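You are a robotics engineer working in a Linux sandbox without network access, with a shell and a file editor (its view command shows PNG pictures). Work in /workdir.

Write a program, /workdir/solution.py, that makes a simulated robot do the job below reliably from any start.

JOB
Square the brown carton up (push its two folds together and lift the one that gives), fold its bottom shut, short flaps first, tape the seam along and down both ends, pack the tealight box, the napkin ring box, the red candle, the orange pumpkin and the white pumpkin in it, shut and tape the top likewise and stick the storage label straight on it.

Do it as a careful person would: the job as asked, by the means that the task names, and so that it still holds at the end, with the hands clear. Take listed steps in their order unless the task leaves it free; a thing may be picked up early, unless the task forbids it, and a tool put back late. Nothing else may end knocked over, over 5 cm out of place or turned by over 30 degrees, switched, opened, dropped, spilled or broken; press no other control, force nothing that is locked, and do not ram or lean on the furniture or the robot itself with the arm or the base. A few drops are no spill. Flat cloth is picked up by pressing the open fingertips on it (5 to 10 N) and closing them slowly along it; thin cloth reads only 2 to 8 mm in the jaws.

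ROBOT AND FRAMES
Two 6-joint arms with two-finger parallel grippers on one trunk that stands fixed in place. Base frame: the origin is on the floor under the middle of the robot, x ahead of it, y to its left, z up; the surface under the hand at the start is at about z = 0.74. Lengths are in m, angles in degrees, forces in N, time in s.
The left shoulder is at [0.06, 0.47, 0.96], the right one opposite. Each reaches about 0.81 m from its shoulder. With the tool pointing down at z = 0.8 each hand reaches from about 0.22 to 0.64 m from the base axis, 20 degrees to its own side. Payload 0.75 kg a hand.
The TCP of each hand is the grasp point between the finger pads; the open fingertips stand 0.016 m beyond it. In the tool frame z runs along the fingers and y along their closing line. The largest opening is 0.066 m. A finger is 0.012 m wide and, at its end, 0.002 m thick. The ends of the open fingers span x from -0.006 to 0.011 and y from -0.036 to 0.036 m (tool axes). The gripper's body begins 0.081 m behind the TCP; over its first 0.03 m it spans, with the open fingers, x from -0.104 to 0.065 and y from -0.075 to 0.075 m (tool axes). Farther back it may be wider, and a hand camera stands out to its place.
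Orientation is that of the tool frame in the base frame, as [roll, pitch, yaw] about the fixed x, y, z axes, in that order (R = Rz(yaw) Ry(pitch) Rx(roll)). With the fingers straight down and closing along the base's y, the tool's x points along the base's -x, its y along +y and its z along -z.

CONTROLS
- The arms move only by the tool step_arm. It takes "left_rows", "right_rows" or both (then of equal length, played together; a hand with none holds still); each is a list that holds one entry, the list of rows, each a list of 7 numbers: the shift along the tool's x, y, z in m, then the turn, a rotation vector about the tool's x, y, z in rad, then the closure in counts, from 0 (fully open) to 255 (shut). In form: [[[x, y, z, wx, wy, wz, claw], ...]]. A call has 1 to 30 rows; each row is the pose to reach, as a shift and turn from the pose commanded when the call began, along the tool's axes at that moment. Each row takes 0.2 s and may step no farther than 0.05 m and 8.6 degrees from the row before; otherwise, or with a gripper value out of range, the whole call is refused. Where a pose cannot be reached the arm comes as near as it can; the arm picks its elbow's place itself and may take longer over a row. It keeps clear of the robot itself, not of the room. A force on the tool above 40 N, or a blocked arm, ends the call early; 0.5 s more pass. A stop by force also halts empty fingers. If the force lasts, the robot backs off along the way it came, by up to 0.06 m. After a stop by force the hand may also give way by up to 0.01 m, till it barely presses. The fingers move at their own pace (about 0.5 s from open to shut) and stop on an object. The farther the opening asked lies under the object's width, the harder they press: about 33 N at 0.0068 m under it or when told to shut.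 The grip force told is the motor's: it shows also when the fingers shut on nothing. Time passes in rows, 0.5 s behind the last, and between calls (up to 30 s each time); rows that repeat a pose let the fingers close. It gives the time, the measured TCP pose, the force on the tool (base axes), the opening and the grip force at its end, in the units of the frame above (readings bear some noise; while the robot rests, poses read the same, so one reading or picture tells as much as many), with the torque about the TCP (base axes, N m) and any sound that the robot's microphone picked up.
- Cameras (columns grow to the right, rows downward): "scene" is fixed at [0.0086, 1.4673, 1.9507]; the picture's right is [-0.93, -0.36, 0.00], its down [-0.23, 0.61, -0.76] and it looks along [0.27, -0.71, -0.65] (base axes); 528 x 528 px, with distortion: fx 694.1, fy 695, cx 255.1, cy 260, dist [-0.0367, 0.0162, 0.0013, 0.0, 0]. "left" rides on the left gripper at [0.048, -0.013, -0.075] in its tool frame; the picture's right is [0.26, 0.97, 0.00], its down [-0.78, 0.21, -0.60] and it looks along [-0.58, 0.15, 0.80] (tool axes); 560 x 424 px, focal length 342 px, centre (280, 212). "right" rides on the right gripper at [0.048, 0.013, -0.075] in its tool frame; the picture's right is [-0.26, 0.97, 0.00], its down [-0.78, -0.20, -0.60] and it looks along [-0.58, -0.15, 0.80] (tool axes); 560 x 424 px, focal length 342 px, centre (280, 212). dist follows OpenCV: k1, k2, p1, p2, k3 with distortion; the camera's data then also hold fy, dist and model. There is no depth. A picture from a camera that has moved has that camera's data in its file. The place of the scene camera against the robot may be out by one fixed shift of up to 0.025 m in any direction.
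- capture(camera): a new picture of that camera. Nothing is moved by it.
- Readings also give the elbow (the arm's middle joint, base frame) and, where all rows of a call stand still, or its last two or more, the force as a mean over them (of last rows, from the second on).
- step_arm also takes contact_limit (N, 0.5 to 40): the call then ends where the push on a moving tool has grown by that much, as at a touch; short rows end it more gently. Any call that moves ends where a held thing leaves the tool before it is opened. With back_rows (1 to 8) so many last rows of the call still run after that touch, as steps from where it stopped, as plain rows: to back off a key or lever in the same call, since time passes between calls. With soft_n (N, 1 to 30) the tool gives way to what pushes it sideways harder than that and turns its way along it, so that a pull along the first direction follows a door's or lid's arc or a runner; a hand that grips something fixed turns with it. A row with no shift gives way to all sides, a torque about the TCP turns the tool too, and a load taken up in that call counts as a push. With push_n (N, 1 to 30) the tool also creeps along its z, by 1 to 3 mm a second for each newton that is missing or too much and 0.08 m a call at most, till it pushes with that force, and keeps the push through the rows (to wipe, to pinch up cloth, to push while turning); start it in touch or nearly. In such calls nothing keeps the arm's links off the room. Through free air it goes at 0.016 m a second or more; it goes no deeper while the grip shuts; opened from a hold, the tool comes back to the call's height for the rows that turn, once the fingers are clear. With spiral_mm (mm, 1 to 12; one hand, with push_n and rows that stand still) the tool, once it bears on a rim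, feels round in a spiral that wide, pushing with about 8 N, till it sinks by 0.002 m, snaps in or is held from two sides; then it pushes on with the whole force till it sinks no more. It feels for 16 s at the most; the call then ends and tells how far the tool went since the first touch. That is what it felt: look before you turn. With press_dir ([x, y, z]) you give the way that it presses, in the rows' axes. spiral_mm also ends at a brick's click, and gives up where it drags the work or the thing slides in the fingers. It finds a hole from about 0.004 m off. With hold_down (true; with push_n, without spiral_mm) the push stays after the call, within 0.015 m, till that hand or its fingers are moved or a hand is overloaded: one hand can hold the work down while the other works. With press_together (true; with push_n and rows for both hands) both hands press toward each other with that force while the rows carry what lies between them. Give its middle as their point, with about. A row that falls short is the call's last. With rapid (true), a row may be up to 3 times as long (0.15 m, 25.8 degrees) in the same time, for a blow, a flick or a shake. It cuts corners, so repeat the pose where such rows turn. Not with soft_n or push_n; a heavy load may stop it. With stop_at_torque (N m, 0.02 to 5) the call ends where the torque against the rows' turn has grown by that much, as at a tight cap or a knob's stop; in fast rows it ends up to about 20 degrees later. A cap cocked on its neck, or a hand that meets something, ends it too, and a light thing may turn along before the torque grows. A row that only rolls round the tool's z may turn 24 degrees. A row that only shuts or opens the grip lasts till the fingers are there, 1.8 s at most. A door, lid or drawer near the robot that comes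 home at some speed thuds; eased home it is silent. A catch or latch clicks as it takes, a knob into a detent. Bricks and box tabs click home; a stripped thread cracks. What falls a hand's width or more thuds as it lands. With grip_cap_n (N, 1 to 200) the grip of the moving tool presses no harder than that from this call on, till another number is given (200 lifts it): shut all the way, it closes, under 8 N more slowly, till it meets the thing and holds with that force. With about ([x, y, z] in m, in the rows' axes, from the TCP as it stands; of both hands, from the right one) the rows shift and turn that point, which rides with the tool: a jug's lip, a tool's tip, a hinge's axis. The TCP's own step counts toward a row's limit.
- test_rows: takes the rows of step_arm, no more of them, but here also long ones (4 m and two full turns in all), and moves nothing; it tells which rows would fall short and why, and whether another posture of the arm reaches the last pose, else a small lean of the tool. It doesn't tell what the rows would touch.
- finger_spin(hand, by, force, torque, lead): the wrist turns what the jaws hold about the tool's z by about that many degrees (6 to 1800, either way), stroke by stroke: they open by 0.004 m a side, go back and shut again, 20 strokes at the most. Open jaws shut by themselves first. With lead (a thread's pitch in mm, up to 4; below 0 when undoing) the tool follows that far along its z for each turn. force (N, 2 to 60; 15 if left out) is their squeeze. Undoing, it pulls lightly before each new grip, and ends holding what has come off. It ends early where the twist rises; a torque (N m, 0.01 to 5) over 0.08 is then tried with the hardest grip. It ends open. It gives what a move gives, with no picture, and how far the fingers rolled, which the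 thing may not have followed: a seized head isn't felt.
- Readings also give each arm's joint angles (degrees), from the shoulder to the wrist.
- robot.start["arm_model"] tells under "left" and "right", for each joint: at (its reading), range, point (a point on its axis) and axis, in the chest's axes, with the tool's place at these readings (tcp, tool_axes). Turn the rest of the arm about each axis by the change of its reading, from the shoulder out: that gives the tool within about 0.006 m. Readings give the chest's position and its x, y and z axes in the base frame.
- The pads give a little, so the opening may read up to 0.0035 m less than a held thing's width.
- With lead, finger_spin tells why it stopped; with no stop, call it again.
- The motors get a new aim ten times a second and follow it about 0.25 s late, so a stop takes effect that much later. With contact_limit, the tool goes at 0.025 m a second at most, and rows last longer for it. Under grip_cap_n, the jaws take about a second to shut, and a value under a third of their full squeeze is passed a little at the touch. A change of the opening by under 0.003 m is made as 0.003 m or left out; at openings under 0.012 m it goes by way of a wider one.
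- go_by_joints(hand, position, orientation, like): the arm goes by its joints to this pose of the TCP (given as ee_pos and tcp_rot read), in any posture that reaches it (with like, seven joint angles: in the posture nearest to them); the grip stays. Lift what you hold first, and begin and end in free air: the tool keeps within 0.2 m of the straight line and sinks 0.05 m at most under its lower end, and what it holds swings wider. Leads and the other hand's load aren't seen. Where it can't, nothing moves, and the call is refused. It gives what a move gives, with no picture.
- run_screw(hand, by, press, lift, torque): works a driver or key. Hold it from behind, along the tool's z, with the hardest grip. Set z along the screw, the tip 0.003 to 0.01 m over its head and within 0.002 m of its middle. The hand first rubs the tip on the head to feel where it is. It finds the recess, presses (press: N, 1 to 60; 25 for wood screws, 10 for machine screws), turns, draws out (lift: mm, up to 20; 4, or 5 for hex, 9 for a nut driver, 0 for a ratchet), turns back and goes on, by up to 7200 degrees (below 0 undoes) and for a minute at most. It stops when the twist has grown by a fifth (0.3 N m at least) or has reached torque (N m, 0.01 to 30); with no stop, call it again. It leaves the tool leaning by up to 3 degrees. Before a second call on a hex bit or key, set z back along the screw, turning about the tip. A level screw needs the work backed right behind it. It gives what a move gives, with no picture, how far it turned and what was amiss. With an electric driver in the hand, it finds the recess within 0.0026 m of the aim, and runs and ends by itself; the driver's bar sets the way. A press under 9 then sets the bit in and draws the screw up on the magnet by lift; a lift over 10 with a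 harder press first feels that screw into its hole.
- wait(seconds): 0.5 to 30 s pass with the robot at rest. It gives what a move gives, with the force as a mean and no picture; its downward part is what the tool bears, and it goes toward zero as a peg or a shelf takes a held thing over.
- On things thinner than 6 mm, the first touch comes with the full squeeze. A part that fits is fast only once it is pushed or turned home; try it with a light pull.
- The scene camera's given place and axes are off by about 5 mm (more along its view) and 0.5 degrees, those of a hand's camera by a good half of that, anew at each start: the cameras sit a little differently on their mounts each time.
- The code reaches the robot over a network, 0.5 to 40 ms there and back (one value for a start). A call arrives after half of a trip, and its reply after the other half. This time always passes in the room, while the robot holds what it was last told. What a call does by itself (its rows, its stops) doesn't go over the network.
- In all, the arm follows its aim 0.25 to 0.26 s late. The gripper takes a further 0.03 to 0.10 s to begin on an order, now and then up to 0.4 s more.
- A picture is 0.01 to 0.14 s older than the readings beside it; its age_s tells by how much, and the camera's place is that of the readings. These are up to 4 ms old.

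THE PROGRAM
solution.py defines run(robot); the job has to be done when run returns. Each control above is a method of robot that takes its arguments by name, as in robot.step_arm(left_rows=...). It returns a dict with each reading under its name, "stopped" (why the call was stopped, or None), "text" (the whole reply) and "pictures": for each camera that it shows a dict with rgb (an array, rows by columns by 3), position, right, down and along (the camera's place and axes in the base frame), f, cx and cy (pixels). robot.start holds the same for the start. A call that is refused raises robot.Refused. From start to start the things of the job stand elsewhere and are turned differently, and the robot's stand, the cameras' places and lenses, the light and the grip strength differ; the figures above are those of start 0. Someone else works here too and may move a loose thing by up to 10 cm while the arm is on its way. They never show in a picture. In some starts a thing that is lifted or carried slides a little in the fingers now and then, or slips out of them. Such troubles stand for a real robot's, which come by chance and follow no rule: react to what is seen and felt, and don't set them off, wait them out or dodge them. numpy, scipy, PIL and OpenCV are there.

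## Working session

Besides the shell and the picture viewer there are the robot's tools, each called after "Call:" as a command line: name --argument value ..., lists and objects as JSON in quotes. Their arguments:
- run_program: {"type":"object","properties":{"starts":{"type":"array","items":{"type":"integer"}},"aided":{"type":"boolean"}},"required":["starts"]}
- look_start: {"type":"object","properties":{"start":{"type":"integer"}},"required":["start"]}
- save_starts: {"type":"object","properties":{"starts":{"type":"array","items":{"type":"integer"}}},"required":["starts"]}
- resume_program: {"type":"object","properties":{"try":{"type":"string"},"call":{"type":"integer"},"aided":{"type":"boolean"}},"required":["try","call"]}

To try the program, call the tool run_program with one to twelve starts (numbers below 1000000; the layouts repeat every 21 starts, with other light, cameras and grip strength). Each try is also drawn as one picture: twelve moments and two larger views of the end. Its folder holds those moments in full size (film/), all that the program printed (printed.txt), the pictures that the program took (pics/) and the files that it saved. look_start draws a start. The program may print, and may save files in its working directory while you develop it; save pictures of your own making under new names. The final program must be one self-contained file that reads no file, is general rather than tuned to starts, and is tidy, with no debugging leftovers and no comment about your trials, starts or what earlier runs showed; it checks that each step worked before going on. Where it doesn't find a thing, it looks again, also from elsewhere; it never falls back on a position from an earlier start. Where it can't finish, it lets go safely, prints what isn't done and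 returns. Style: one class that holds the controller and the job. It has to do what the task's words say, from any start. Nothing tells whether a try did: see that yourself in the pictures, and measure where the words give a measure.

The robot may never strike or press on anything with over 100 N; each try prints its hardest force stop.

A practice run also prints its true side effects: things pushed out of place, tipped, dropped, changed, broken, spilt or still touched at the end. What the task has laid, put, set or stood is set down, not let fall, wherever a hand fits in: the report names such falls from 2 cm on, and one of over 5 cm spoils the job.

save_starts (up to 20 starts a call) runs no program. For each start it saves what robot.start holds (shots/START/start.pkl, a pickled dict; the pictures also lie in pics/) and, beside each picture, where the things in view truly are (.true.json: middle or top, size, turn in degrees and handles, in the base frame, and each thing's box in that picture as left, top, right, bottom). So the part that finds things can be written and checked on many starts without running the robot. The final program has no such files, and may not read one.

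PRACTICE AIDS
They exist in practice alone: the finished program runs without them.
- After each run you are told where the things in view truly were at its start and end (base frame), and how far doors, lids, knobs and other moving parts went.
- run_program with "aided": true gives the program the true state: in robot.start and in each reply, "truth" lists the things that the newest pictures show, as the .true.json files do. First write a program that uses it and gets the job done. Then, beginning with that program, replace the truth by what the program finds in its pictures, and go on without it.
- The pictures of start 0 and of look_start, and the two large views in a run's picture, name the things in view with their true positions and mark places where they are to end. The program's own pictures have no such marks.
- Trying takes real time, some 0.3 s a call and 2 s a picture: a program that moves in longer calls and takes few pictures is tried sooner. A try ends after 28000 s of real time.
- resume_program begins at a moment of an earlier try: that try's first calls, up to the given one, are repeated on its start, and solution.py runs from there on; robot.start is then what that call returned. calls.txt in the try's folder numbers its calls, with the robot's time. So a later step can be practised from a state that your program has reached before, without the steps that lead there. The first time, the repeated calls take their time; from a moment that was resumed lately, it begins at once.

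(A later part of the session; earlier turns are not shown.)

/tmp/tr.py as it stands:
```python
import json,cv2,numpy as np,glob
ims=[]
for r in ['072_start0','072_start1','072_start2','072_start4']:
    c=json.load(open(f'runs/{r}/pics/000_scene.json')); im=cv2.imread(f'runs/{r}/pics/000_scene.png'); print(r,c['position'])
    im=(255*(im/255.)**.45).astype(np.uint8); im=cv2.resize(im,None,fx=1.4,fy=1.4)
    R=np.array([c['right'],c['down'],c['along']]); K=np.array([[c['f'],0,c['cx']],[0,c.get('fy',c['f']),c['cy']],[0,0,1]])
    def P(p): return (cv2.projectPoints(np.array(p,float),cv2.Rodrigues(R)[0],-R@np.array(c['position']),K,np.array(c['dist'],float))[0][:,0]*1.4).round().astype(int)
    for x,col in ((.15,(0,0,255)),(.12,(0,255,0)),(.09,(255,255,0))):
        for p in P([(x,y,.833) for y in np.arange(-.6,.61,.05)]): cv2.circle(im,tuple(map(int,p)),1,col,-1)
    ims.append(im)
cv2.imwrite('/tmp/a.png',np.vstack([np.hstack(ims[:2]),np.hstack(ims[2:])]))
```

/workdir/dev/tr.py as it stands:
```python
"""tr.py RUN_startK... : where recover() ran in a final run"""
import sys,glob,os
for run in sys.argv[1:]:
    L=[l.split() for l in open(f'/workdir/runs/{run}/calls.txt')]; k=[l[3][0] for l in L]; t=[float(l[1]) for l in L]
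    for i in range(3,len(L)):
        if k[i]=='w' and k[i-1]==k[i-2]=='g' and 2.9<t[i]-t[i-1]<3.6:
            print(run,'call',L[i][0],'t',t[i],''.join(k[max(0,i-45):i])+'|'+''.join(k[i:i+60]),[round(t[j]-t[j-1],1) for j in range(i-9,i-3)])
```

View /workdir/runs/122_start121/film.png

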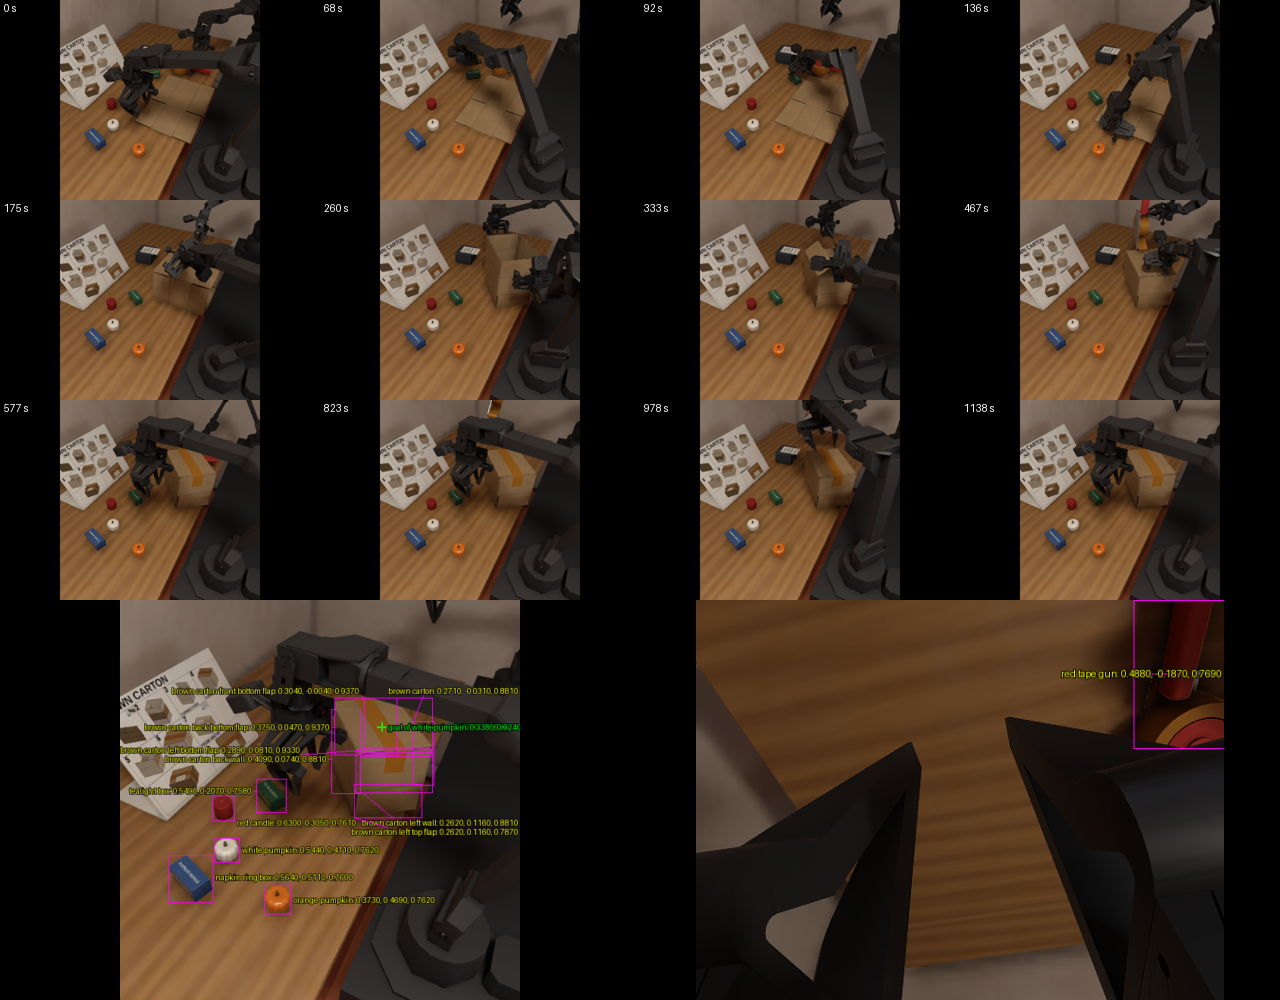

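```bash
cd /workdir; cat src/50_tape.py
```

```text
    # ---------------------------------------------------------------- taping

    @staticmethod
    def gun_lift(place, grip, last, swivel, first):
        """Tool poses that take the gun off the table, rolled on edge first so that its weight cannot twist it in the pads."""
        edge = pose([ROLLER[0], -0.04, -0.029])
        rolled = [place @ edge @ pose(rotation=turn(Z, yaw) @ turn(X, roll)) @ inverse(edge) @ grip
                  for yaw, roll in np.linspace((0, first), (swivel, last), 4)]
        return [*rolled, pose(0.16 * Z) @ rolled[-1]]

    def at_roller(self, y, z, lean=0, pitch=0):
        """Pose of the right hand from which the gun hangs with its roller at a place in the plane of the seam."""
        rotation = turn(Y, pitch) @ turn(X, -lean) @ np.column_stack([-Z, -Y, -X])
        return self.carton.frame @ at_tip([0, y, z], rotation, ROLLER) @ inverse(self.arms["right"].grip)

    def hang_gun(self, grip):
        """Note how the gun sits in the right hand."""
        arm = self.arms["right"]
        arm.grip, arm.load, arm.point = grip, (GUN_MASS, apply(grip, GUN_MIDDLE)), apply(grip, ROLLER)

    def fetch_gun(self):
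        """Take the gun by its handle, with the fingers slid right up to the roll, where its weight twists it least."""
        arm = self.arms["right"]

        def lift(*turns):
            return self.gun_lift(place, GUN_GRIP, *turns)[1:]

        def take(last, swivel, first):
            grip = self.things[GUN] @ pose(rotation=turn(X, first)) @ GUN_GRIP
            short, beyond = (pose(far * self.things[GUN][:3, 0]) @ grip for far in (-0.011, 0.007))
            return [short @ pose(-0.07 * Z), short, beyond, *self.gun_lift(self.things[GUN], GUN_GRIP, last, swivel, first)[1:]]

        arm.claw, arm.point = OPEN, TIP * Z
        plan = self.come_to("right", GUN, lambda: self.begin("right", take, GUN_TURNS, self.room(GUN)))
        self.move(0.06, exact=True, right=plan.path[1])
        self.claw(3, 200, right=closure(0.027))
        self.move(0.03, right=plan.path[2])
        place = self.things[GUN]
        if self.gun_place is None:
            self.gun_place = place
        self.grasp("right", GUN, 200)
        self.gun_out = True
        self.weak_grip |= self.reply["right_finger_force"] < WEAK_GRIP
        self.hang_gun(inverse(GUN_GRIP))
        turns = [turns for turns in GUN_TURNS if turns[2] == plan.option[2]]
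        self.move(0.06, 30, right=self.plan("right", lift, turns, self.room("table"), arm.width, onward=True).path)
        self.report_gun()

    def return_gun(self):
        """Lay the gun where it was first taken from."""
        arm = self.arms["right"]

        def lay(*turns):
            down = self.gun_lift(pose(0.001 * Z) @ self.gun_place, inverse(arm.grip), *turns)[::-1]
            back = pose(-0.008 * self.gun_place[:3, 0]) @ down[-1]
            return [*down, back, back @ pose(-0.07 * Z)]

        path = self.begin("right", lay, GUN_TURNS, self.room("table"), arm.width).path
        self.move(0.08, exact=True, right=blend(*path[:2], 0.9))
        self.report_gun()
        self.move(0.04, 30, right=path[1:-2])
        self.release("right", 0.03)
        self.move(0.05, right=path[-2])
        arm.claw = OPEN
        self.move(right=path[-1])
        self.tidy_gun()

    def tidy_gun(self):
        """See to it that the gun lies in its place, right side up."""
        cramped = []
        for tried in range(9):
            self.locate("right", GUN)
            gun = self.things[GUN]
            far, turned = gap(gun @ pose(GUN_MIDDLE), self.gun_place @ pose(GUN_MIDDLE))
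            self.say("gun back", far, turned, self.things[GUN][2, :3].round(1))
            if far < 0.02 + 0.002 * tried and turned < 12 + 1.5 * tried:
                self.gun_out = False
                return
            for arm in self.arms.values():
                arm.claw, arm.point = OPEN, TIP * Z
            overturned = gun[2, 2] < -0.7
            if not (self.flip_gun() if overturned else self.steer_gun("right")):
                cramped += [apply(gun, GUN_HUB)] * int(far < 0.2 or tried > 5)
                if not ((overturned and self.steer_gun("right", cramped)) or self.steer_gun("left", cramped)):
                    self.drag_gun(cramped)
                self.rest("left")
        raise Unfinished("the tape gun is not back in its place")

    def gun_slides(self, yaws, shunned=()):
        """The free ways along the table that bring the stray gun toward its place and off some spots, each as a list of motions.

        From the left half of the table it has to go round behind the carton.
        """
        gun, solids = self.things[GUN], self.room(GUN, "table")
        body, hub = surface(thing_solids(GUN, gun)), pose(apply(gun, GUN_HUB))
        near = min(clearance(body, solids), 0.012) - 0.002
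        homes, behind = apply(self.gun_place, [0 * X, GUN_HUB]), np.array([*self.carton.frame[:2, 3], hub[2, 3]]) + 0.17 * X

        def left_over(motion):
            handle, roll = apply(motion @ gun, [0 * X, GUN_HUB])
            detour = np.linalg.norm([roll - behind, behind - homes[1], roll - homes[1]], axis=1) @ [2, 2, -2] * (roll[1] > behind[1])
            return (np.linalg.norm([handle, roll] - homes, axis=1) @ [0.7, 1] + detour
                    - (1.5 if shunned else 0.3) * clearance(handle[None], solids, 0.12) + 10 * max(0, self.table_edge + 0.07 - roll[0])
                    + 4 * sum(max(0, 0.1 - np.linalg.norm(roll - spot)) for spot in shunned))

        def way(shift, yaw, shares):
            return [pose(share * shifts[shift]) @ hub @ pose(rotation=turn(Z, share * yaw)) @ inverse(hub) for share in shares]

        shifts = [(homes[1] - hub[:3, 3]) * [1, 1, 0], *[far * turn(Z, bearing) @ X for far in (0.04, 0.1, 0.18) for bearing in range(0, 360, 20)]]
        ways = {}
        for shift, yaw in sorted(itertools.product(range(len(shifts)), yaws), key=lambda choice: left_over(*way(*choice, [1]))):
            if len(ways) < 60 and not any(shift == other and abs(yaw - taken) < 1.5 * len(ways) for other, taken in ways):
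                motions = way(shift, yaw, np.linspace(0, 1, 11))
                if all(clearance(apply(motion, body), solids) > near for motion in motions[::-1]):
                    ways[shift, yaw] = motions
        return list(ways.values())

    def pinch_gun(self, hand, path_of, options, tilts=(0,)):
        """Pinch the stray gun's handle from above, if there is room for that and for one of some paths on; gives the plan."""
        def grip_of(tilt, jaws, pitch):
            across = unit(np.cross(self.things[GUN][:3, 0], Z))
            spot = np.maximum(apply(self.things[GUN], 0.01 * X), [-1, -1, TABLE + 0.025 + abs(tilt) / 5000])
            return at_tip(spot, turn(np.cross(Z, across), tilt) @ turn(across, pitch) @ aim(-Z, jaws * across), PINCH)

        def pinch(stance, *option):
            path = path_of(grip_of(*stance), *option)
            return [path[0] @ pose(-0.07 * Z), *path, path[-1] @ pose(-0.07 * Z)]

        stances = [stance for stance in itertools.product(tilts, (1, -1), (0, 25, -25, 45, -45))
                   if clearance(apply(grip_of(*stance), HAND_POINTS), thing_solids(GUN, self.things[GUN])) > 0.012
                   and any(self.margin(hand, q, self.room(GUN), 0.05) > 0.007 for q in self.postures(hand, grip_of(*stance)))]
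        choices = hand, pinch, [(stance, *option) for option in options for stance in stances[:10]], self.room(GUN), 0.05
        found = self.best(*choices)
        if found is None or found.room < 0.007:
            return None
        self.rest(OTHER[hand])
        found = self.come_to(hand, GUN, lambda: self.begin(*choices))
        self.claw(**{hand: closure(0.05)})
        self.move(0.05, exact=True, **{hand: found.path[1]})
        self.claw(6, 18, **{hand: SHUT})
        if not 0.017 < self.arms[hand].width < 0.036:
            raise Unfinished("the fingers miss the tape gun's handle")
        return found

    def steer_gun(self, hand, shunned=()):
        """Slide the stray gun toward its place by its handle, and tip it over there if it stands on edge; tell whether there was room."""
        def steer(grip, way):
            gun = way[-1] @ self.things[GUN]
            foot = pose([*apply(gun, np.subtract(GUN_HUB, 0.024 * Z))[:2], TABLE])
            tilts = [foot @ pose(rotation=turn(np.cross(gun[:3, 2], Z), tilt)) @ inverse(foot) @ way[-1] for tilt in (22, 44)]
            return [motion @ grip for motion in way + tilts * int(abs(gun[2, 2]) < 0.5)]

        ways = [(way,) for way in self.gun_slides(range(-200, 201, 5), shunned)]
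        plan = self.pinch_gun(hand, steer, ways) or self.pinch_gun(hand, steer, ways, (22, -22))
        if plan:
            self.move(0.07, 35, **{hand: [*plan.path[2:-1], plan.path[-2]]})
            self.things[GUN] = self.resting(GUN, plan.path[-2] @ inverse(plan.path[1]) @ self.things[GUN])
            self.claw(3, 200, **{hand: closure(0.05)})
            self.move(**{hand: plan.path[-1]})
        return bool(plan)

    def drag_gun(self, shunned):
        """Press on the stray gun's roll with the hand that reaches it, and drag it toward its place."""
        gun, solids, ways = self.things[GUN], self.room(GUN, "table"), self.gun_slides([0], shunned)
        hub, flat = apply(gun, GUN_HUB), abs(gun[2, 2]) > 0.7
        hub[2] = hub[2] + 0.024 if flat else apply(gun, ROLL)[:, 2].max()

        def drag(hand, motion, leans, jaws):
            across = unit(np.cross(SHOULDER[hand] - hub, Z))
            start, end = (at_tip(hub, turn(across, -lean) @ aim(-Z, turn(Z, jaws) @ across)) for lean in leans)
            return [pose(0.05 * Z) @ start, start, motion @ end, pose(0.05 * Z) @ motion @ end]

        stances = [*itertools.product([(10, 10), (30, 30), (40, 25), (50, 30), (60, 45), (50, 50)], (0, 180)),
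                   *itertools.product([(0, 0)], (45, -45, 90, -90, 135, -135))]
        solids.append(block(gun, [-0.047, -0.01, -0.014], [0.04, 0.01, 0.014]))
        for count, hand in itertools.product((6, 30), ("right", "left")):
            choices = hand, drag, [(hand, way[-1], *stance) for way in ways[:count] for stance in stances], solids
            if self.can(*choices):
                break
        self.rest(OTHER[hand])
        self.arms[hand].claw = closure(0.05 if flat else 0.02)
        plan = self.begin(*choices)
        self.move(0.04, **{hand: plan.path[1]})
        pull = 4 * unit(plan.option[1][:3, 3] + 0.01 * Z) - 8 * Z
        for stage, push in ((1, -8 * Z), (1, pull), (2, pull), (2, pull), (2, 0 * Z), (3, 0 * Z)):
            self.move(0.05, pushes={hand: push}, **{hand: [plan.path[stage]] * 2})
        self.things[GUN] = plan.option[1] @ gun

    def flip_gun(self):
        """Lift the overturned gun so that it dangles, turn it round, set its head down and draw it flat; tell whether there was room."""
        def lay(place, jaws, length):
            return [place @ at_tip([0.29 - (length + 0.05) * np.sin(angle), 0, max(length * np.cos(angle) - 0.029, 0.002)],
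                                   turn(Y, 25 * angle - 45) @ aim(-Z, jaws * Y), PINCH) for angle in np.linspace(0, 1.5, 8)]

        def flip(grip, place, sense):
            ahead = unit(self.things[GUN][:3, 0] * [1, 1, 0])
            up = [pose(0.25 * (1 - np.cos(angle)) * ahead + 0.275 * np.sin(angle) * Z) @ grip for angle in (0, 0.45, 0.9, 1.4)]
            down = lay(place, np.sign(grip[:3, 1] @ np.cross(ahead, Z)), 0.285)
            swing = rotvec(down[0][:3, :3] @ grip[:3, :3].T)
            swing -= (sense * swing[2] < 0) * 2 * np.pi * unit(swing)
            over = [at_tip(apply(up[-1], PINCH) * (1 - share) + apply(down[0], PINCH) * share + 0.02 * Z,
                           turn(swing, np.degrees(share)) @ grip[:3, :3], PINCH) for share in np.linspace(0, 1, 6)]
            return [*up, *over, down[0], *lay(place, np.sign(down[0][:3, 1] @ place[:3, 1]), 0.25)]

        places = [pose(-aside * Y) @ self.gun_place @ pose(rotation=turn(Z, yaw)) for aside in (0, 0.12) for yaw in (0, -35, -70, 35)]
        plan = self.pinch_gun("right", flip, [(place, sense) for place in places for sense in (1, -1) if clearance(
            surface(thing_solids(GUN, place @ pose(0.06 * X))), self.room(GUN, "table")) > 0.025])
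        if plan:
            path, place = plan.path, plan.option[1]
            self.move(0.08, pushes={"right": 9.81 * GUN_MASS * Z}, right=path[2:5])
            self.move(0.08, 35, right=path[5:12])
            self.feel(-Z, 0.06, "right")
            length = apply(self.tool("right"), PINCH)[2] - TABLE + 0.003
            self.move(0.07, pushes={"right": 0 * Z}, right=lay(place, np.sign(path[-1][:3, 1] @ place[:3, 1]), length))
            self.things[GUN] = place
            self.claw(3, 200, right=closure(0.05))
            self.move(right=path[-1])
        return bool(plan)

    def measure_gun(self):
        """Show the gun to the left camera, to learn just how it hangs in the right hand; tell whether it hangs well."""
        self.rest("right")
        tool, grip = self.tool("right"), self.arms["right"].grip
        views = [self.view_of("left", apply(tool @ grip, 0.1 * X), bearing, 15, 0.33) for bearing in (-25, 15)]
        fits = []
        for twist in (0, 12, -12, 24, 36, 48, 60):
            fits.append(self.fit_thing(GUN, views, tool @ pose(rotation=turn(Y, -twist)) @ grip, (0.006, 0.002, 0.005, 0.03, 0.07, 0.02)))
            frame, quality = max(fits, key=lambda fit: fit[1])
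            if quality > GOOD_FIT:
                break
        self.report_gun(frame, quality, views)
        if quality > 0.15:
            self.hang_gun(inverse(self.tool("right")) @ frame)
        return quality > 0.25 and np.less(gap(frame @ GUN_GRIP, tool), (0.015, 10)).all()

    def ready_gun(self):
        """Have the gun hang well in the right hand, putting it down and taking it anew if it does not."""
        for _ in range(3):
            if not self.arms["right"].holds:
                self.fetch_gun()
            if self.measure_gun():
                return
            self.return_gun()
        raise Unfinished("the tape gun does not hang as it should")

    def see_seam(self):
        """Look at the carton with the left camera; its long flaps spring up till they are taped."""
        self.see_carton(("left", "left"), skew=0.5, flaps=(5, 1, 5, 1) if self.bare[3:-3].any() and not self.taped else 0)

    def tape_seam(self):
        """Lay the tape up one end, along the seam and down the other end, while the left hand holds the flaps shut.

        At the ends the gun lies as flat as there is room for, since a press across it would pry it from the pads.
        """
        self.arrange("taping")
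        self.ready_gun()
        self.see_seam()
        box = self.carton.frame
        over, beside = TOP + ROLLER_RADIUS + 0.01, END + ROLLER_RADIUS
        lowest = [0.016] if self.weak_grip and self.packed and not self.passes else [0.018, 0.006]

        def up(flattest):
            leans = -np.minimum(np.interp(box[2, 3] + END_SPOTS - TABLE, [0.06, 0.095], [58, 76]), flattest)
            return [self.at_roller(-beside - 0.04, 0.06, leans[0]), self.at_roller(-beside - 0.012, END_SPOTS[0], leans[0]),
                    *[self.at_roller(-beside, z, lean) for z, lean in zip(END_SPOTS, leans)],
                    self.at_roller(-beside - 0.012, over, leans[-1]), self.at_roller(-beside, over)]

        def roll(low, rise, pitch):
            return [*first, self.at_roller(0, over - 0.01), self.at_roller(SEAM[1], over), self.at_roller(beside + 0.015, over, 25),
                    self.at_roller(beside + 0.012, TOP, low + rise, pitch),
                    self.at_roller(beside, 0.043, low + 0.8 * rise, pitch), *[self.at_roller(beside, z, low, pitch) for z in lowest]]

        def bear(x, y, bearing, lean):
            return [box @ at_tip([x, y, TOP + z], turn(Z, bearing) @ turn(Y, lean) @ aim(-Z, -Y)) for z in (0.072 if x == 0 else 0.03, 0.005)]

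        def straddle(bearing, lean):
            return [*bear(0, 0.06, 90, lean), bear(0.06, 0.05, bearing, 55)[0]]

        def hold(path):
            self.move(exact=True, left=path[0])
            self.move(0.03, left=path[1])
            self.press(left=-10 * Z)
            self.st("hold")
            if abs(self.tip("left")[2] - box[2, 3] - TOP - 0.004) > 0.008:
                raise Unfinished("the flaps do not close under the left hand")

        solids = self.room("carton", "table")
        leans = [(low, rise, pitch) for low, rise, pitch in itertools.product((90, 85, 80, 75, 70, 65, 60, 52, 44), (15, 0), (0, 15))
                 if low + rise <= (90 if self.weak_grip else 80)]
        first = self.plan("right", up, [(76,), (65,), (55,), (45,), (35,), (0,)], solids, 0.022).path
        path = self.begin("right", roll, leans, solids, 0.022).path
        self.arms["left"].claw, self.arms["left"].point = OPEN, TIP * Z
        astride = self.begin("left", straddle, list(itertools.product((30, 45, 60), (40, 30, 50)))).path
        self.check_carton("left")
        hold(astride)
        if self.bare[:4].any():
            self.move(0.06, exact=True, right=path[1])
            taken = self.stamp(path[2], box[:3, 1], 4.5)
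            for tool in path[3 + taken:6]:
                self.stamp(tool, box[:3, 1], 5)
        self.move(0.05, 30, right=path[6:8])
        self.lay_tape(SEAM[0], -0.01)
        if self.bare[7:].any():
            swept = sum([self.arm_solids("right", q) for q in self.follow("right", self.arms["right"].goal, path[8:])[::3]], [])
            self.move(0.06, pushes={"left": 0 * Z}, left=self.shifted("left", 0.025 * Z))
            self.arms["left"].claw = closure(0.03)
            stances = list(itertools.product([0.06], (0.05, 0.08), (45, 30, 15, 60), (50, 60)))
            hold(self.plan("left", bear, stances, swept, 0.03, onward=True).path)
            self.lay_tape(-0.01, SEAM[1])
        self.move(0.05, pushes={"right": 0 * Z}, right=[path[9] if self.bare[7:].any() else self.shifted("right", 0.02 * Z)] * 2)
        if self.bare[-4:].any():
            self.move(0.05, 30, right=path[10:12])
            for tool, hardest in zip(path[12:], (3.5, 3.5, 2.5)):
                self.stamp(tool, -box[:3, 1], hardest)
            clear = [self.shifted("right", far * box[:3, 1]) for far in (0, 0.004, 0.008, 0.012)]
            self.move(0.04, right=[tool for tool in clear if self.postures("right", tool, 0.01)])
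        self.move(0.06, pushes={"left": 0 * Z}, left=self.shifted("left", 0.05 * Z))
        self.arms["left"].claw, self.carton.upper[:], self.taped = OPEN, 90, True
        self.st("off", "")
        self.draw_in_gun()
        self.report_gun()

    def tape_shade(self, view, spot, facing):
        """How much yellower than the card beside it a spot of the seam shows in a view; not a number where it does not show."""
        box, shades = self.carton.frame, []
        for across in ((-0.015, -0.008, 0.008, 0.015), (-0.05, -0.038, 0.038, 0.05)):
            points = apply(box, [spot + x * X + far * np.cross(X, facing) for x in across for far in (-0.003, 0, 0.003)])
            pixels = project(view, points)[0].T[::-1]
            shown = ndimage.map_coordinates(view.clear, pixels, order=0) & (unit(view.frame[:3, 3] - points) @ box[:3, :3] @ facing > 0.3)
            green, blue = (ndimage.map_coordinates(view.rgb[..., k] + 6.0, pixels[:, shown], order=1) for k in (1, 2))
            shades.append(np.median(np.log(green / blue)) if shown.sum() > 3 else np.nan)
        return shades[0] - shades[1]

    def bare_spots(self):
        """Look along the seam and at both ends; tell for each spot of the tape's way whether it is bare."""
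        views = self.see_carton(skew=0.5, flaps=(3, 0, 3, 0))
        for bearings in ((0, 55), (30, 30)):
            for hand, bearing in zip(HANDS, bearings):
                views.append(self.view_of(hand, apply(self.carton.frame, [0, -SIDE[hand] * END, 0.04]), bearing, 42, 0.27))
            shades = np.array([[self.tape_shade(view, *spot) for spot in TAPE_SPOTS] for view in views])
            for row in shades: self.say("tape", " ".join("  ." if np.isnan(x) else "%3d" % (100 * x) for x in row))
            faces = np.split(np.nan_to_num(shades).max(0), (3, -3))
            covered = np.concatenate([face > max(0.15, 0.4 * face.max()) for face in faces])
            if covered.all():
                break
        return ~covered

    def check_tape(self):
        """See that the flaps stay shut and that the tape runs along the seam and down both ends.

        The gun presses best on the first end, so if only the packed carton's last end is bare, its ends are to change places.
        """
        self.bare, self.taped, self.passes = self.bare_spots(), False, self.passes + 1
        self.weak_grip |= self.bare[-1]
        if self.carton.upper.min() < FLAP_SHUT or self.bare[1:-1].any() or (self.bare.any() and self.passes < 3):
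            if self.packed and self.bare.any() and not self.bare[:-4].any():
                self.carton.frame, self.bare = self.carton.frame @ pose(rotation=turn(Z, 180)), self.bare[::-1]
            raise Unfinished("the tape does not cover the seam and both ends")
        self.bare[:], self.passes = True, 0

    def draw_in_gun(self):
        """Tuck the gun in with wrist and elbow, where there is room for that, so that the sagging shoulder can raise it."""
        arm = self.arms["right"]
        if not self.stalls("right", arm.goal):
            return
        self.rest("left")
        bearing, reach, _, roll, *wrist = np.degrees(arm.goal)

        def tucked(bearing, reach, bend, roll=85):
            return np.radians([bearing, reach, bend, roll, -102, np.clip(reach + bend - 258, -168, -120)])

        def over_carton(bend, most_roll, free=0, sag=0):
            return [np.radians([bearing + 2 * (most_roll < 85), reach + sag, bend, min(roll, most_roll), *wrist]),
                    tucked(bearing - 30, reach + sag, bend, min(85, most_roll)), tucked(free, reach + sag, bend)]

        def headroom(choice):
            way = over_carton(*choice, sag=2)
            return min(0.04, *[self.margin("right", q, self.room(), arm.width) for q in (way[0], *stages(way, 1))])

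        def easiest(free, reach):
            choices = []
            for bend in range(least, 90, 3):
                q = tucked(free, reach, bend)
                if choices and self.margin("right", q, self.room(), arm.width) < 0.022:
                    break
                strain = max(weight_torques("right", q, arm.load)[1], MOST_LIFT - 0.3 + 0.1 * (bend == least))
                choices.append((strain + (abs(free - bearing) + 3 * bend) / 1000, free, bend))
            return min(choices)

        least, most_roll = max([(30, 180), (25, 180), (20, 180), (20, 68)], key=headroom)
        free = min(easiest(free, reach + 2) for free in np.linspace(bearing - 30, -10, 9))[1]
        self.swing(right=over_carton(least, most_roll, free))
        reach = np.degrees(arm.read[1])
        bend = easiest(free, reach)[2]
        self.say("tuck", least, most_roll, bearing, reach, free, bend, easiest(free, reach)[0])
        self.swing(right=[*[tucked(free, reach - rise, bend + rise) for rise in range(8)], tucked(free, 15, bend + 45)])

    def stamp(self, tool, inward, hardest):
        """Press the tape onto a spot of an end wall, harder and harder till the jaws give or it is heard to take; tell whether it is."""
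        arm = self.arms["right"]
        self.heard, width = "", arm.width
        self.move(0.04, 30, right=pose(-self.roller_miss(0.03)[2] * Z) @ tool)
        for force in np.arange(2.0, hardest + 0.1, 0.5):
            if "rip" in self.heard or arm.width > width + 0.001:
                break
            self.press(right=force * inward)
            self.report_gun(tag=force)
        self.press(right=0 * inward)
        return "rip" in self.heard

    def roller_miss(self, most):
        """How far the roller is from where it is meant to be, in the carton's axes."""
        miss = (self.tip("right") - apply(self.goal("right"), self.arms["right"].point)) @ self.carton.frame[:3, :3]
        if np.linalg.norm(miss) > most:
            raise Unfinished("the roller runs off its way")
        return miss

    def set_roller(self, y):
        """Set the roller lightly on the seam; the touch teaches just how low it hangs in the hand."""
        arm = self.arms["right"]
        if arm.push.any():
            self.move(0.05, pushes={"right": 0 * Z}, right=[self.shifted("right", 0.008 * Z)] * 2)
        self.move(0.05, exact=True, right=self.at_roller(y, TOP + ROLLER_RADIUS + 0.01))
        self.move(0.02, pushes={"right": -3.7 * Z}, right=[self.at_roller(y, TOP + ROLLER_RADIUS)] * 3)
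        self.report_gun(tag="set")
        tool = self.tool("right")
        self.hang_gun(inverse(tool) @ pose(-(0.001 + self.roller_miss(0.02)[2]) * Z) @ tool @ arm.grip)

    def lay_tape(self, start, end):
        """Roll the tape on along a stretch of the seam, and again harder unless it was heard coming off the roll all the way."""
        for harder in (1, 1.25):
            self.heard = ""
            if harder > 1 or not self.arms["right"].push.any():
                self.set_roller(start)
            if self.roll_along(start, end, harder * TOP_PRESS) < 0.045:
                return
        raise Unfinished("no tape comes off the roll")

    def roll_along(self, start, end, press):
        """Roll along the seam, pulling as hard as the roller drags; gives the longest bare stretch without a sound of tape."""
        rips, pull = [start], 0.5
        for y in [*np.arange(start, end, 0.006), *[end] * 3]:
            self.move(0.04, pushes={"right": self.carton.frame[:3, :3] @ [0, pull, -press]},
                      right=[self.at_roller(y, TOP + ROLLER_RADIUS)] * 2)
            if abs(y) > 0.1: self.report_gun(tag=round(pull, 1))
            ahead = self.roller_miss(0.025)[1]
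            pull = np.clip(pull - 100 * ahead, 0, 2)
            if "rip" in self.heard:
                rips.append(y + ahead)
            self.heard = ""
            if y + ahead > end - 0.0015 or rips[-1] > SEAM[1] - 0.015:
                break
        self.say("rips", (np.sort(rips) * 1e3).round())
        covered = [spot[1] for (spot, _), bare in zip(TAPE_SPOTS, self.bare) if not bare]
        return np.diff(np.sort(np.clip([*rips, *covered, end], start, end))).max()
```

```bash
cd /workdir; python3 dev/tr.py 122_start121; ls runs/122_start121/film; ls runs/122_start121/pics | grep png | tr '\n' ' '; awk '$2>440 && $2<700' runs/122_start121/calls.txt | awk '{printf "%s:%s:%s ", $1,$2,substr($4,1,2)}'; cat dev/go.py; cat src/90_job.py
```

```text
122_start121 call 344 t 580.3 sssssssssssssssssssssssssssssssssssssssssgggg|wssssswcswcswcswcssssssggggwsssswcswcswcswcsssssssggggwssssw [2.3, 0.7, 0.8, 0.7, 1.2, 0.7]
122_start121 call 371 t 642.0 ssssssssssssssggggwssssswcswcswcswcssssssgggg|wsssswcswcswcswcsssssssggggwsssswcswcswcswcsssssssggggwssssw [1.7, 2.3, 0.7, 0.8, 1.2, 0.7]
122_start121 call 398 t 697.9 wcswcswcssssssggggwsssswcswcswcswcsssssssgggg|wsssswcswcswcswcsssssssggggwsssswcswcswcswcsssssssggggwssssw [2.3, 0.7, 0.8, 0.7, 0.8, 0.7]
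122_start121 call 425 t 752.7 cswcswcsssssssggggwsssswcswcswcswcsssssssgggg|wsssswcswcswcswcsssssssggggwsssswcswcswcswcssssssggggwsssswc [2.4, 0.7, 0.7, 0.7, 0.7, 0.7]
122_start121 call 452 t 807.2 cswcswcsssssssggggwsssswcswcswcswcsssssssgggg|wsssswcswcswcswcssssssggggwsssswcswcswcswcssssssggggwsssswcs [2.3, 0.7, 0.8, 0.7, 1.1, 0.7]
122_start121 call 478 t 872.7 wcswcswcsssssssggggwsssswcswcswcswcssssssgggg|wsssswcswcswcswcssssssggggwsssswcswcswcswcsssssssggggwssssss [1.7, 2.4, 0.7, 0.7, 1.1, 0.7]
122_start121 call 504 t 939.4 swcswcswcssssssggggwsssswcswcswcswcssssssgggg|wsssswcswcswcswcsssssssggggwsssssssssggggwsssggwsssssssssggg [1.7, 2.3, 0.7, 0.8, 1.2, 0.7]
122_start121 call 531 t 991.3 wcswcswcssssssggggwsssswcswcswcswcsssssssgggg|wsssssssssggggwsssggwsssssssssggggwsssggwssssssssggggwsssggw [2.3, 0.7, 0.7, 0.7, 0.7, 0.7]
122_start121 call 545 t 1029.4 ggggwsssswcswcswcswcsssssssggggwsssssssssgggg|wsssggwsssssssssggggwsssggwssssssssggggwsssggwssss [1.9, 2.4, 0.7, 0.7, 1.1, 0.7]
122_start121 call 565 t 1073.5 sssssssggggwsssssssssggggwsssggwsssssssssgggg|wsssggwssssssssggggwsssggwssss [2.3, 0.8, 0.7, 0.7, 1.2, 0.7]
122_start121 call 571 t 1093.8 sggggwsssssssssggggwsssggwsssssssssggggwsssgg|wssssssssggggwsssggwssss [0.7, 0.7, 0.8, 3.5, 0.7, 11.5]
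122_start121 call 584 t 1122.4 ssggggwsssggwsssssssssggggwsssggwssssssssgggg|wsssggwssss [1.7, 2.4, 3.3, 1.1, 1.9, 0.7]
122_start121 call 590 t 1135.0 wsssggwsssssssssggggwsssggwssssssssggggwsssgg|wssss [0.7, 0.8, 0.7, 3.5, 2.1, 0.7]
00_0s.png
01_68s.png
02_92s.png
03_136s.png
04_175s.png
05_260s.png
06_333s.png
07_467s.png
08_577s.png
09_823s.png
10_978s.png
11_1138s.png
000_left.png 000_right.png 000_scene.png 005_left.png 006_right.png 010_left.png 011_right.png 014_left.png 015_right.png 019_left.png 020_right.png 024_left.png 025_right.png 028_left.png 029_right.png 033_left.png 034_right.png 037_left.png 038_right.png 042_left.png 043_right.png 047_left.png 050_left.png 067_left.png 070_left.png 083_left.png 086_right.png 093_left.png 094_right.png 140_left.png 143_right.png 146_left.png 150_right.png 155_left.png 156_right.png 170_left.png 174_right.png 179_left.png 180_right.png 194_left.png 197_right.png 200_right.png 239_left.png 242_right.png 245_right.png 248_right.png 259_left.png 262_left.png 265_left.png 268_left.png 273_left.png 391_left.png 394_left.png 397_left.png 400_left.png 419_left.png 422_left.png 425_left.png 428_left.png 447_left.png 450_left.png 453_left.png 456_left.png 475_left.png 478_left.png 482_left.png 485_left.png 504_left.png 507_left.png 510_left.png 513_left.png 531_left.png 534_left.png 537_left.png 540_left.png 558_left.png 561_left.png 564_left.png 567_left.png 251:440.1:st 252:441.2:st 253:442.3:st 254:443.4:st 255:444.5:st 256:445.6:st 257:446.7:st 258:447.9:st 259:449.0:st 260:450.1:st 261:451.2:st 262:452.3:st 263:453.4:st 264:454.6:st 265:455.7:st 266:461.7:st 267:463.0:st 268:463.8:st 269:464.5:st 270:466.0:st 271:466.9:st 272:467.8:st 273:468.7:st 274:469.6:st 275:470.6:st 276:471.5:st 277:472.4:st 278:473.3:st 279:474.2:st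 280:475.2:st 281:476.1:st 282:477.0:st 283:477.9:st 284:478.8:st 285:479.8:st 286:480.7:st 287:481.8:st 288:484.6:st 289:485.3:st 290:486.0:st 291:487.5:st 292:488.6:st 293:489.6:st 294:490.5:st 295:491.4:st 296:492.3:st 297:493.2:st 298:494.1:st 299:495.1:st 300:496.0:st 301:496.9:st 302:497.8:st 303:498.7:st 304:499.6:st 305:500.6:st 306:501.5:st 307:502.4:st 308:503.3:st 309:504.2:st 310:505.2:st 311:506.1:st 312:507.0:st 313:507.9:st 314:509.1:st 315:515.7:st 316:516.6:st 317:517.7:st 318:518.8:st 319:520.1:st 320:521.2:st 321:522.3:st 322:523.3:st 323:524.4:st 324:525.5:st 325:526.7:st 326:528.0:st 327:529.5:st 328:533.1:st 329:540.0:st 330:541.4:st 331:547.9:st 332:549.4:st 333:564.7:st 334:568.2:st 335:570.5:st 336:571.2:st 337:572.0:st 338:572.7:st 339:573.9:st 340:574.6:go 341:575.4:go 342:576.1:go 343:576.8:go 344:580.3:wa 345:582.2:st 346:583.0:st 347:589.6:st 348:591.8:st 349:594.0:st 350:595.0:wa 351:595.0:ca 352:598.1:st 353:599.1:wa 354:599.1:ca 355:601.2:st 356:602.2:wa 357:602.2:ca 358:604.5:st 359:605.5:wa 360:605.5:ca 361:628.9:st 362:630.6:st 363:632.9:st 364:633.6:st 365:634.4:st 366:635.6:st 367:636.3:go 368:637.1:go 369:637.8:go 370:638.5:go 371:642.0:wa 372:645.0:st 373:655.1:st 374:659.2:st 375:661.5:st 376:662.5:wa 377:662.5:ca 378:665.6:st 379:666.6:wa 380:666.6:ca 381:668.7:st 382:669.7:wa 383:669.7:ca 384:672.0:st 385:673.0:wa 386:673.0:ca 387:684.5:st 388:686.2:st 389:688.5:st 390:689.2:st 391:690.0:st 392:690.7:st 393:691.5:st 394:692.2:go 395:692.9:go 396:693.6:go 397:694.4:go 398:697.9:wa """go.py STATE step step ...  -> writes solution.py"""
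import sys,build; build.write(); u=build.undefined(); any(u) and print("UNDEFINED",u[0],"unused",u[1])
st=sys.argv[1]; steps=sys.argv[2:]
open('/workdir/solution.py','w').write(f'''import sys; sys.path.insert(0,'/workdir/dev')
from h import *
def run(robot):
    J=Dev(robot{'' if st=='-' else ','+repr(st)})
    for s in {steps!r}:
        exec(s if '.' in s else 'J.'+s+('' if '(' in s else '()'))
        if '.' not in s: J.mark(s.split('(')[0]+('2' if os.path.exists(s.split('(')[0]+'.pkl') else ''))
''')

    # ---------------------------------------------------------------- the job

    def take_stock(self, views=None):
        """Calibrate the arms and find everything on the table."""
        views = views or self.survey()
        self.balance_colours(views)
        self.table_edge = self.find_table_edge(views)
        carton, quality = self.fit_carton(views, lying_carton(self.spot_flat_carton(views), 2), 0.004, 1, 0, 0)
        self.report_carton(carton, quality, [])
        self.carton, self.things = carton, {}
        for name in [name for name in (GUN, LABEL, *ITEMS) if not self.recognise(name, views)]:
            self.locate("left" if name in ITEMS else "right", name)
        self.fixtures.append(block(self.things[LABEL], [-0.034, -0.061, -0.075], [0.086, 0.061, 0]))

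    def seal(self):
        """Tape the seam, put the gun back and check the tape; once that is on, a gun beyond reach does not hold the job up."""
        if self.troubles:
            self.see_seam()
        if self.gun_out and not self.arms["right"].holds and not (self.taped and self.troubles > 3):
            self.tidy_gun()
        if not self.taped:
            self.tape_seam()
        if self.arms["right"].holds:
            self.return_gun()
        self.check_tape()

    def back_off(self, hand):
        """Draw a hand away from whatever it is close to."""
        arm = self.arms[hand]
        solids = self.room() + self.arm_solids(OTHER[hand])
        for _ in range(3):
            if self.margin(hand, arm.goal, solids, arm.width) > 0.02:
                return
            ways = [-self.goal(hand)[:3, 2], *[unit(way) for way in itertools.product((0, -1, 1), (0, -1, 1), (1, 0)) if any(way)]]
            chains = [self.follow(hand, arm.goal, [self.shifted(hand, far * way) for far in np.linspace(0.008, 0.048, 6)]) for way in ways]
            self.play({hand: max(filter(None, chains), default=[arm.goal],
                                 key=lambda chain: sum(self.margin(hand, q, solids, arm.width) for q in chain))})

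    def recover(self):
        """After a trouble: stop pushing, note what has left the hands, and bring them to rest."""
        self.relax()
        self.pause(3)
        for hand, arm in self.arms.items():
            if arm.holds and arm.width < HELD_WIDTH.get(arm.holds, ITEM_WIDTH)[0]:
                self.release(hand)
            elif not arm.holds and arm.claw == SHUT:
                self.claw(3, 200, **{hand: closure(np.clip(arm.width + 0.02, 0.03, 0.066))})
        for hand in HANDS:
            self.back_off(hand)
        self.rest("left")
        self.draw_in_gun()
        self.rest("right")

    def attempt(self, step, *details):
        """Do a step, beginning it anew after a trouble; tell whether it got done."""
        self.berth = 0.0
        for self.troubles in range(TRIES):
            try:
                if self.troubles:
                    self.recover()
                step(*details)
                return True
            except (Unfinished, self.robot.Refused) as trouble:
                self.complain(trouble)
        return False

    def complain(self, trouble):
        print(f"Trouble: {trouble}.")

    def let_go(self):
        """Set down what the hands still hold, and bring them to rest."""
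        self.recover()
        if self.arms["right"].holds == GUN:
            self.return_gun()
        for hand, arm in self.arms.items():
            if arm.holds:
                self.set_down(hand)
        self.rest(*HANDS)

    def work(self):
        def shut(end):
            return [(f"fold the {end}'s short flaps", self.fold_short_flaps), (f"fold the {end}'s long flaps", self.fold_long_flaps),
                    (f"tape the {end}", self.seal)]

        steps = [("find the things", self.take_stock), ("clear the way", self.clear_way), ("square the carton up", self.square_up),
                 ("stand it bottom up", self.stand_up), *shut("bottom"), ("lay it down", self.lay_down), ("set it upright", self.set_upright),
                 *[(f"pack the {name}", self.pack, name) for name in ITEMS], *shut("top"), ("lay the label on", self.lay_label),
                 ("press the label on", self.smooth_label), ("bring the hands clear", self.rest, *HANDS)]
        while steps and self.attempt(*steps[0][1:]):
            steps.pop(0)
        if steps:
            self.attempt(self.let_go)
        undone = [step[0] for step in steps] + ["put the tape gun back"] * self.gun_out
        print(f"Not done: {'; '.join(undone)}." if undone else "The carton is packed, taped and labelled.")


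def run(robot):
    CartonPacker(robot).work()
```

```bash
cd /workdir/dev; python3 go.py - 'J.LETGO=1' 'J.work()'; cat h.py
```

```text
import sys, os, pickle, time
sys.path.insert(0,'/workdir/dev')
from job import *
np.set_printoptions(precision=4,suppress=True,linewidth=200)
DRY=[]
class Proxy:
    def __init__(s,r): s.r=r; s.n=0; s.start=r.start; s.Refused=r.Refused; s.T={}; s.fresh=set(); s.up(r.start)
    def up(s,x):
        s.fresh=set()
        for t in x.get('truth',[]) or []:
            n=t['name'].replace('brown carton ',''); s.T[n]=t; s.fresh.add(n)
    def __getattr__(s,k):
        f=getattr(s.r,k)
        def g(**a):
            x=f(**a); s.n+=1; s.up(x)
            extra=[l for l in x['text'].split('\n') if not l.startswith(('time:','left_','right_','chest','taken','stops so far','stopped in','heard: rip')) and 'joints allow' not in l]
            if x.get('stopped') or extra: [print(f'[{s.n}] !! {k}',x.get('stopped'),extra,file=f,flush=True) for f in (open('log.txt','a'),)]
            return x
        return g
class Dev(CartonPacker):
    def __init__(self,robot,state=None):
        if state is None: super().__init__(Proxy(robot))
        else:
            d=pickle.load(open(state if state[0]=='/' else '/workdir/runs/'+state+'.pkl','rb')); n=d.pop('_n'); T=d.pop('_T')
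            self.__dict__.update(d); self.robot=Proxy(robot); self.robot.n=n; self.robot.T={**T,**self.robot.T}; self.heard=''
            fresh=CartonPacker(robot) if 'left_joint angles' in robot.start else None
            for h in HANDS:
                for k,v in fresh.arms[h].__dict__.items(): self.arms[h].__dict__.setdefault(k,v)
            for k,v in fresh.__dict__.items(): self.__dict__.setdefault(k,v)
            if 'time' in robot.start: print('resumed',n,self.reply['time'],robot.start['time'])
        os.makedirs('v',exist_ok=True)
    def say(self,*a): print(f'[{self.robot.n} {self.reply["time"]:.0f}s]',*[round(float(x),4) if isinstance(x,(float,np.floating)) else x for x in a],flush=True,file=open('log.txt','a'))
    def note(self,reply):
        super().note(reply)
        with open('log.pk','ab') as f: pickle.dump({h:(self.robot.n,reply['time'],a.sent,a.read,a.goal,a.push,np.array(reply[h+'_force']),np.array(reply[h+'_moment']),a.width) for h,a in self.arms.items()},f)
        return reply
    def mark(self,name):
        self.note(self.robot.wait(seconds=0.5))
        d={k:v for k,v in self.__dict__.items() if k!='robot'}; d['_n']=self.robot.n; d['_T']=self.robot.T
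        pickle.dump(d,open(name+'.pkl','wb')); self.say('MARK',name)
    def look(self,hand,tag=''):
        v=super().look(hand); v.truth={k:self.robot.T[k] for k in self.robot.fresh}; v.tools={h:self.tool(h) for h in HANDS}; v.n=self.robot.n
        pickle.dump(v,open(f'v/{self.robot.n:04d}_{hand}{tag}.pkl','wb')); cv2.imwrite(f'v/{self.robot.n:04d}_{hand}{tag}.jpg',v.rgb[...,::-1])
        return v
    def report_carton(self,c,q,views):
        T=self.robot.T; e=''
        if 'left wall' in T and 'right wall' in T:
            B=true_box(self,0); e='err %s y%.1f'%(((c.frame-B)[:3,3]*1e3).round(),(np.degrees(np.arctan2(-c.frame[0,1],c.frame[1,1])-np.arctan2(B[1,0],B[0,0]))+90)%180-90)
        self.say('carton q%.2f'%q,e,'skew %.1f'%c.skew,c.upper.round()); self.st('',''); pickle.dump((self.carton,c,[v.n for v in views]),open(f'v/{self.robot.n:04d}.fit','wb'))
        for v in views: cv2.imwrite(f'v/{v.n:04d}_fit.jpg',draw(v,carton_solids(c)))
    def report_thing(self,name,frame,match,q):
        t=self.robot.T.get({GUN:'red tape gun',LABEL:'storage label'}.get(name,name)); e=''
        if t: e=((frame[:3,3]-np.array(t['handles'][0] if name==GUN else t['centre']))*1e3).round(),'y%.0f'%((np.degrees(np.arctan2(frame[1,0],frame[0,0]))-t['yaw']+45)%90-45)
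        self.say('see',name,'m%.2f q%.2f'%(match,q),*e)
    def report_gun(self,frame=None,q=0,views=(),tag=''):
        arm=self.arms['right']; G=self.tool('right')@arm.grip; g=self.robot.T.get('red tape gun'); B=self.carton.frame
        if frame is not None:
            D=inverse(G)@frame; self.say('gun fit q%.2f'%q,(D[:3,3]*1e3).round(),np.degrees(rotvec(D[:3,:3])).round(1)); G=frame
            for v in views:
                im=np.ascontiguousarray(v.rgb[...,::-1]); im[~v.clear]//=2
                for _,p in SHAPES[GUN]+[(0,lathe([(.012,-.025),(.012,.025)],ROLLER[:2]))]: cv2.polylines(im,[cv2.convexHull(project(v,apply(G,p))[0].round().astype(np.int32))],True,(255,255,0))
                cv2.imwrite(f'v/{v.n:04d}_fit.jpg',im)
        e=''
        if g:
            hd=np.array(g['handles'][0]); d=G[:3,:3].T@(np.array(g['centre'])-hd); T=self.robot.T
            sw=np.cross(unit([.0934,.017,0]),unit(d)); ro=hd+G[:3,:3]@cv2.Rodrigues(sw)[0]@[.2345,-.035,0]
            e='true',(apply(inverse(true_box(self,0)),ro)*1e3).round().astype(int),'sw',np.degrees(sw[1:]).round().astype(int)
        self.say(tag,(apply(inverse(B)@G,ROLLER)*1e3).round().astype(int),*e,'w%.1f F%d q2 %.1f'%(arm.width*1e3,np.linalg.norm(arm.force),np.degrees(arm.asked-arm.read)[1]),self.heard.replace('heard: ',''))
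    def report_dangle(self):
        g=self.robot.T.get('red tape gun'); arm=self.arms['right']; hd=np.array(g['handles'][0]); d=np.array(g['centre'])-hd
        self.say('dangle','' if 'red tape gun' in self.robot.fresh else 'old',((hd-self.tip('right'))*1e3).round().astype(int),'slope %.0f hd %.0f foot %.3f'%(np.degrees(np.arcsin(-unit(d)[2])),np.degrees(np.arctan2(d[1],d[0])),g['foot_top_z'][0]),'e',((self.tool('right')-self.goal('right'))[:3,3]*1e3).round().astype(int),'w%.1f'%(arm.width*1e3),arm.force.round())
    def report_label(self,tag,q=0,frame=None,views=()):
        if not views: self.snap()
        t=self.robot.T.get('storage label'); arm=self.arms['right']; e=''
        if t:
            F=self.tool('right')@arm.grip if arm.holds and tag!='laid' else self.carton.frame@pose(.058*Z,turn(Z,90))
            e=(apply(inverse(F),t['centre'])*1e3).round(),'tilt',t['tilt'],'y%.0f'%((t['yaw']-np.degrees(np.arctan2(F[1,1],F[0,1]))+45)%90-45)
        if frame is not None: D=inverse(F)@frame if t else frame; e=(*e,'fit',(D[:3,3]*1e3).round(),np.degrees(rotvec(D[:3,:3])).round(1))
        for v in views:
            im=np.ascontiguousarray(v.rgb[...,::-1]); cv2.polylines(im,[cv2.convexHull(project(v,apply(frame,SHAPES[LABEL][0][1]))[0].round().astype(np.int32))],True,(255,0,0)); cv2.imwrite(f'v/{v.n:04d}_fit.jpg',im)
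        self.say('label',tag,'q%.2f'%q,*e)
    def attempt(self,step,*d):
        self.stepname=step.__name__+''.join('_'+x.split()[0] for x in d[:1] if x not in HANDS)
        while os.path.exists(self.stepname+'.pkl'): self.stepname+='2'
        self.say('STEP',self.stepname)
        if step.__name__=='let_go' and not getattr(self,'LETGO',0): return
        ok=super().attempt(step,*d)
        if ok: self.done=getattr(self,'done',0)+1; self.mark(self.stepname)
        return ok
    def complain(self,t):
        import traceback
        self.nt=getattr(self,'nt',0)+1; self.say('TROUBLE',self.nt,self.stepname,str(t)[:130],'@',' '.join(f'{f.name}:{f.lineno}' for f in traceback.extract_tb(t.__traceback__)[1:]))
        self.snap('_trouble'); self.mark(f'trouble{self.nt}')
    def go_on(self,most=99):
        """work() without the steps already done"""
        A,k=self.attempt,[0]; d0=getattr(self,'done',0)
        def att(*a):
            k[0]+=1
            return True if k[0]<=d0 or k[0]>d0+most else A(*a)
        type(self).attempt,old=(lambda s,*a:att(*a)),type(self).attempt
        self.work(); type(self).attempt=old
    def plan(self,hand,path_of,options=((),),*a,**k): return super().plan(hand,path_of,getattr(self,'FORCE',{}).get(path_of.__name__,options),*a,**k)
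    def snap(self,tag=''):
        p=self.robot.capture(camera='scene')['pictures']['scene']; cv2.imwrite(f'v/{self.robot.n:04d}_scene{tag}.jpg',p['rgb'][...,::-1])
    def st(self,tag='',hands='lr'):
        T=self.robot.T; F=self.robot.fresh
        a=' '.join(''.join(w[0] for w in n.split())+f'={T[n]["now"]:.1f}' for n in sorted(F) if 'now' in T[n] and abs(T[n]['now'])>0.6 and not('bottom' in n and abs(T[n]['now']-90)<.6) and n!='back wall' and not(n=='left wall' and 'right wall' in F))
        c=T['brown carton'] if 'brown carton' in F else None
        self.say(tag,a,'C(%d %d %d y%d t%d)'%(*np.round(np.array(c['centre'])*1e3),c['yaw'],c['tilt']) if c else '',*['|%s e%d,%d,%d F%.1f,%.1f,%.0f w%.1f'%(h[0],*np.round((self.tool(h)-self.goal(h))[:3,3]*1e3),*self.felt(h),self.arms[h].width*1e3) for h in HANDS if h[0] in hands])

def readlog(run):
    out=[]
    with open(f'/workdir/runs/{run}/log.pk','rb') as f:
        while True:
            try: out.append(pickle.load(f))
            except EOFError: return out
def true_box(J,off=(-0.001,0.005,0)):
    T=J.robot.T; l,r=np.array(T['left wall']['centre']),np.array(T['right wall']['centre']); d=l-r
    return pose((l+r)/2+off,turn(Z,np.degrees(np.arctan2(-d[0],d[1]))))

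def draw(v,solids):
    im=np.ascontiguousarray(v.rgb[...,::-1]); im[~v.clear]//=2
    P=np.vstack([apply(f,corners(-h,h)) for f,h in solids]); l,t=along_lines(P,np.vstack([BLOCK_EDGES+k for k in range(0,len(P),8)]),.006)
    S=P[l[:,0]]*(1-t)+P[l[:,1]]*t
    for c,r in project(v,S[~hidden(v.frame[:3,3],S,solids)])[0].round().astype(int):
        if 0<=c<560 and 0<=r<424: im[r,c]=(255,255,0)
    return im

def trace(J,chunk=3,stop=None):
    """split every move into short calls and log the carton after each"""
    P=CartonPacker.play
    def play(s,tracks,pushes=None,*a,**k):
        n=max(map(len,tracks.values()))
        if pushes or n>16: P(s,tracks,pushes,*a,**k); s.st('t')
        else:
            for i in range(0,n,chunk): P(s,{h:t[min(i,len(t)-1):i+chunk] for h,t in tracks.items()},None,*a,**k); s.st('t')
        if stop and stop(s): raise SystemExit
    Dev.play=play
```

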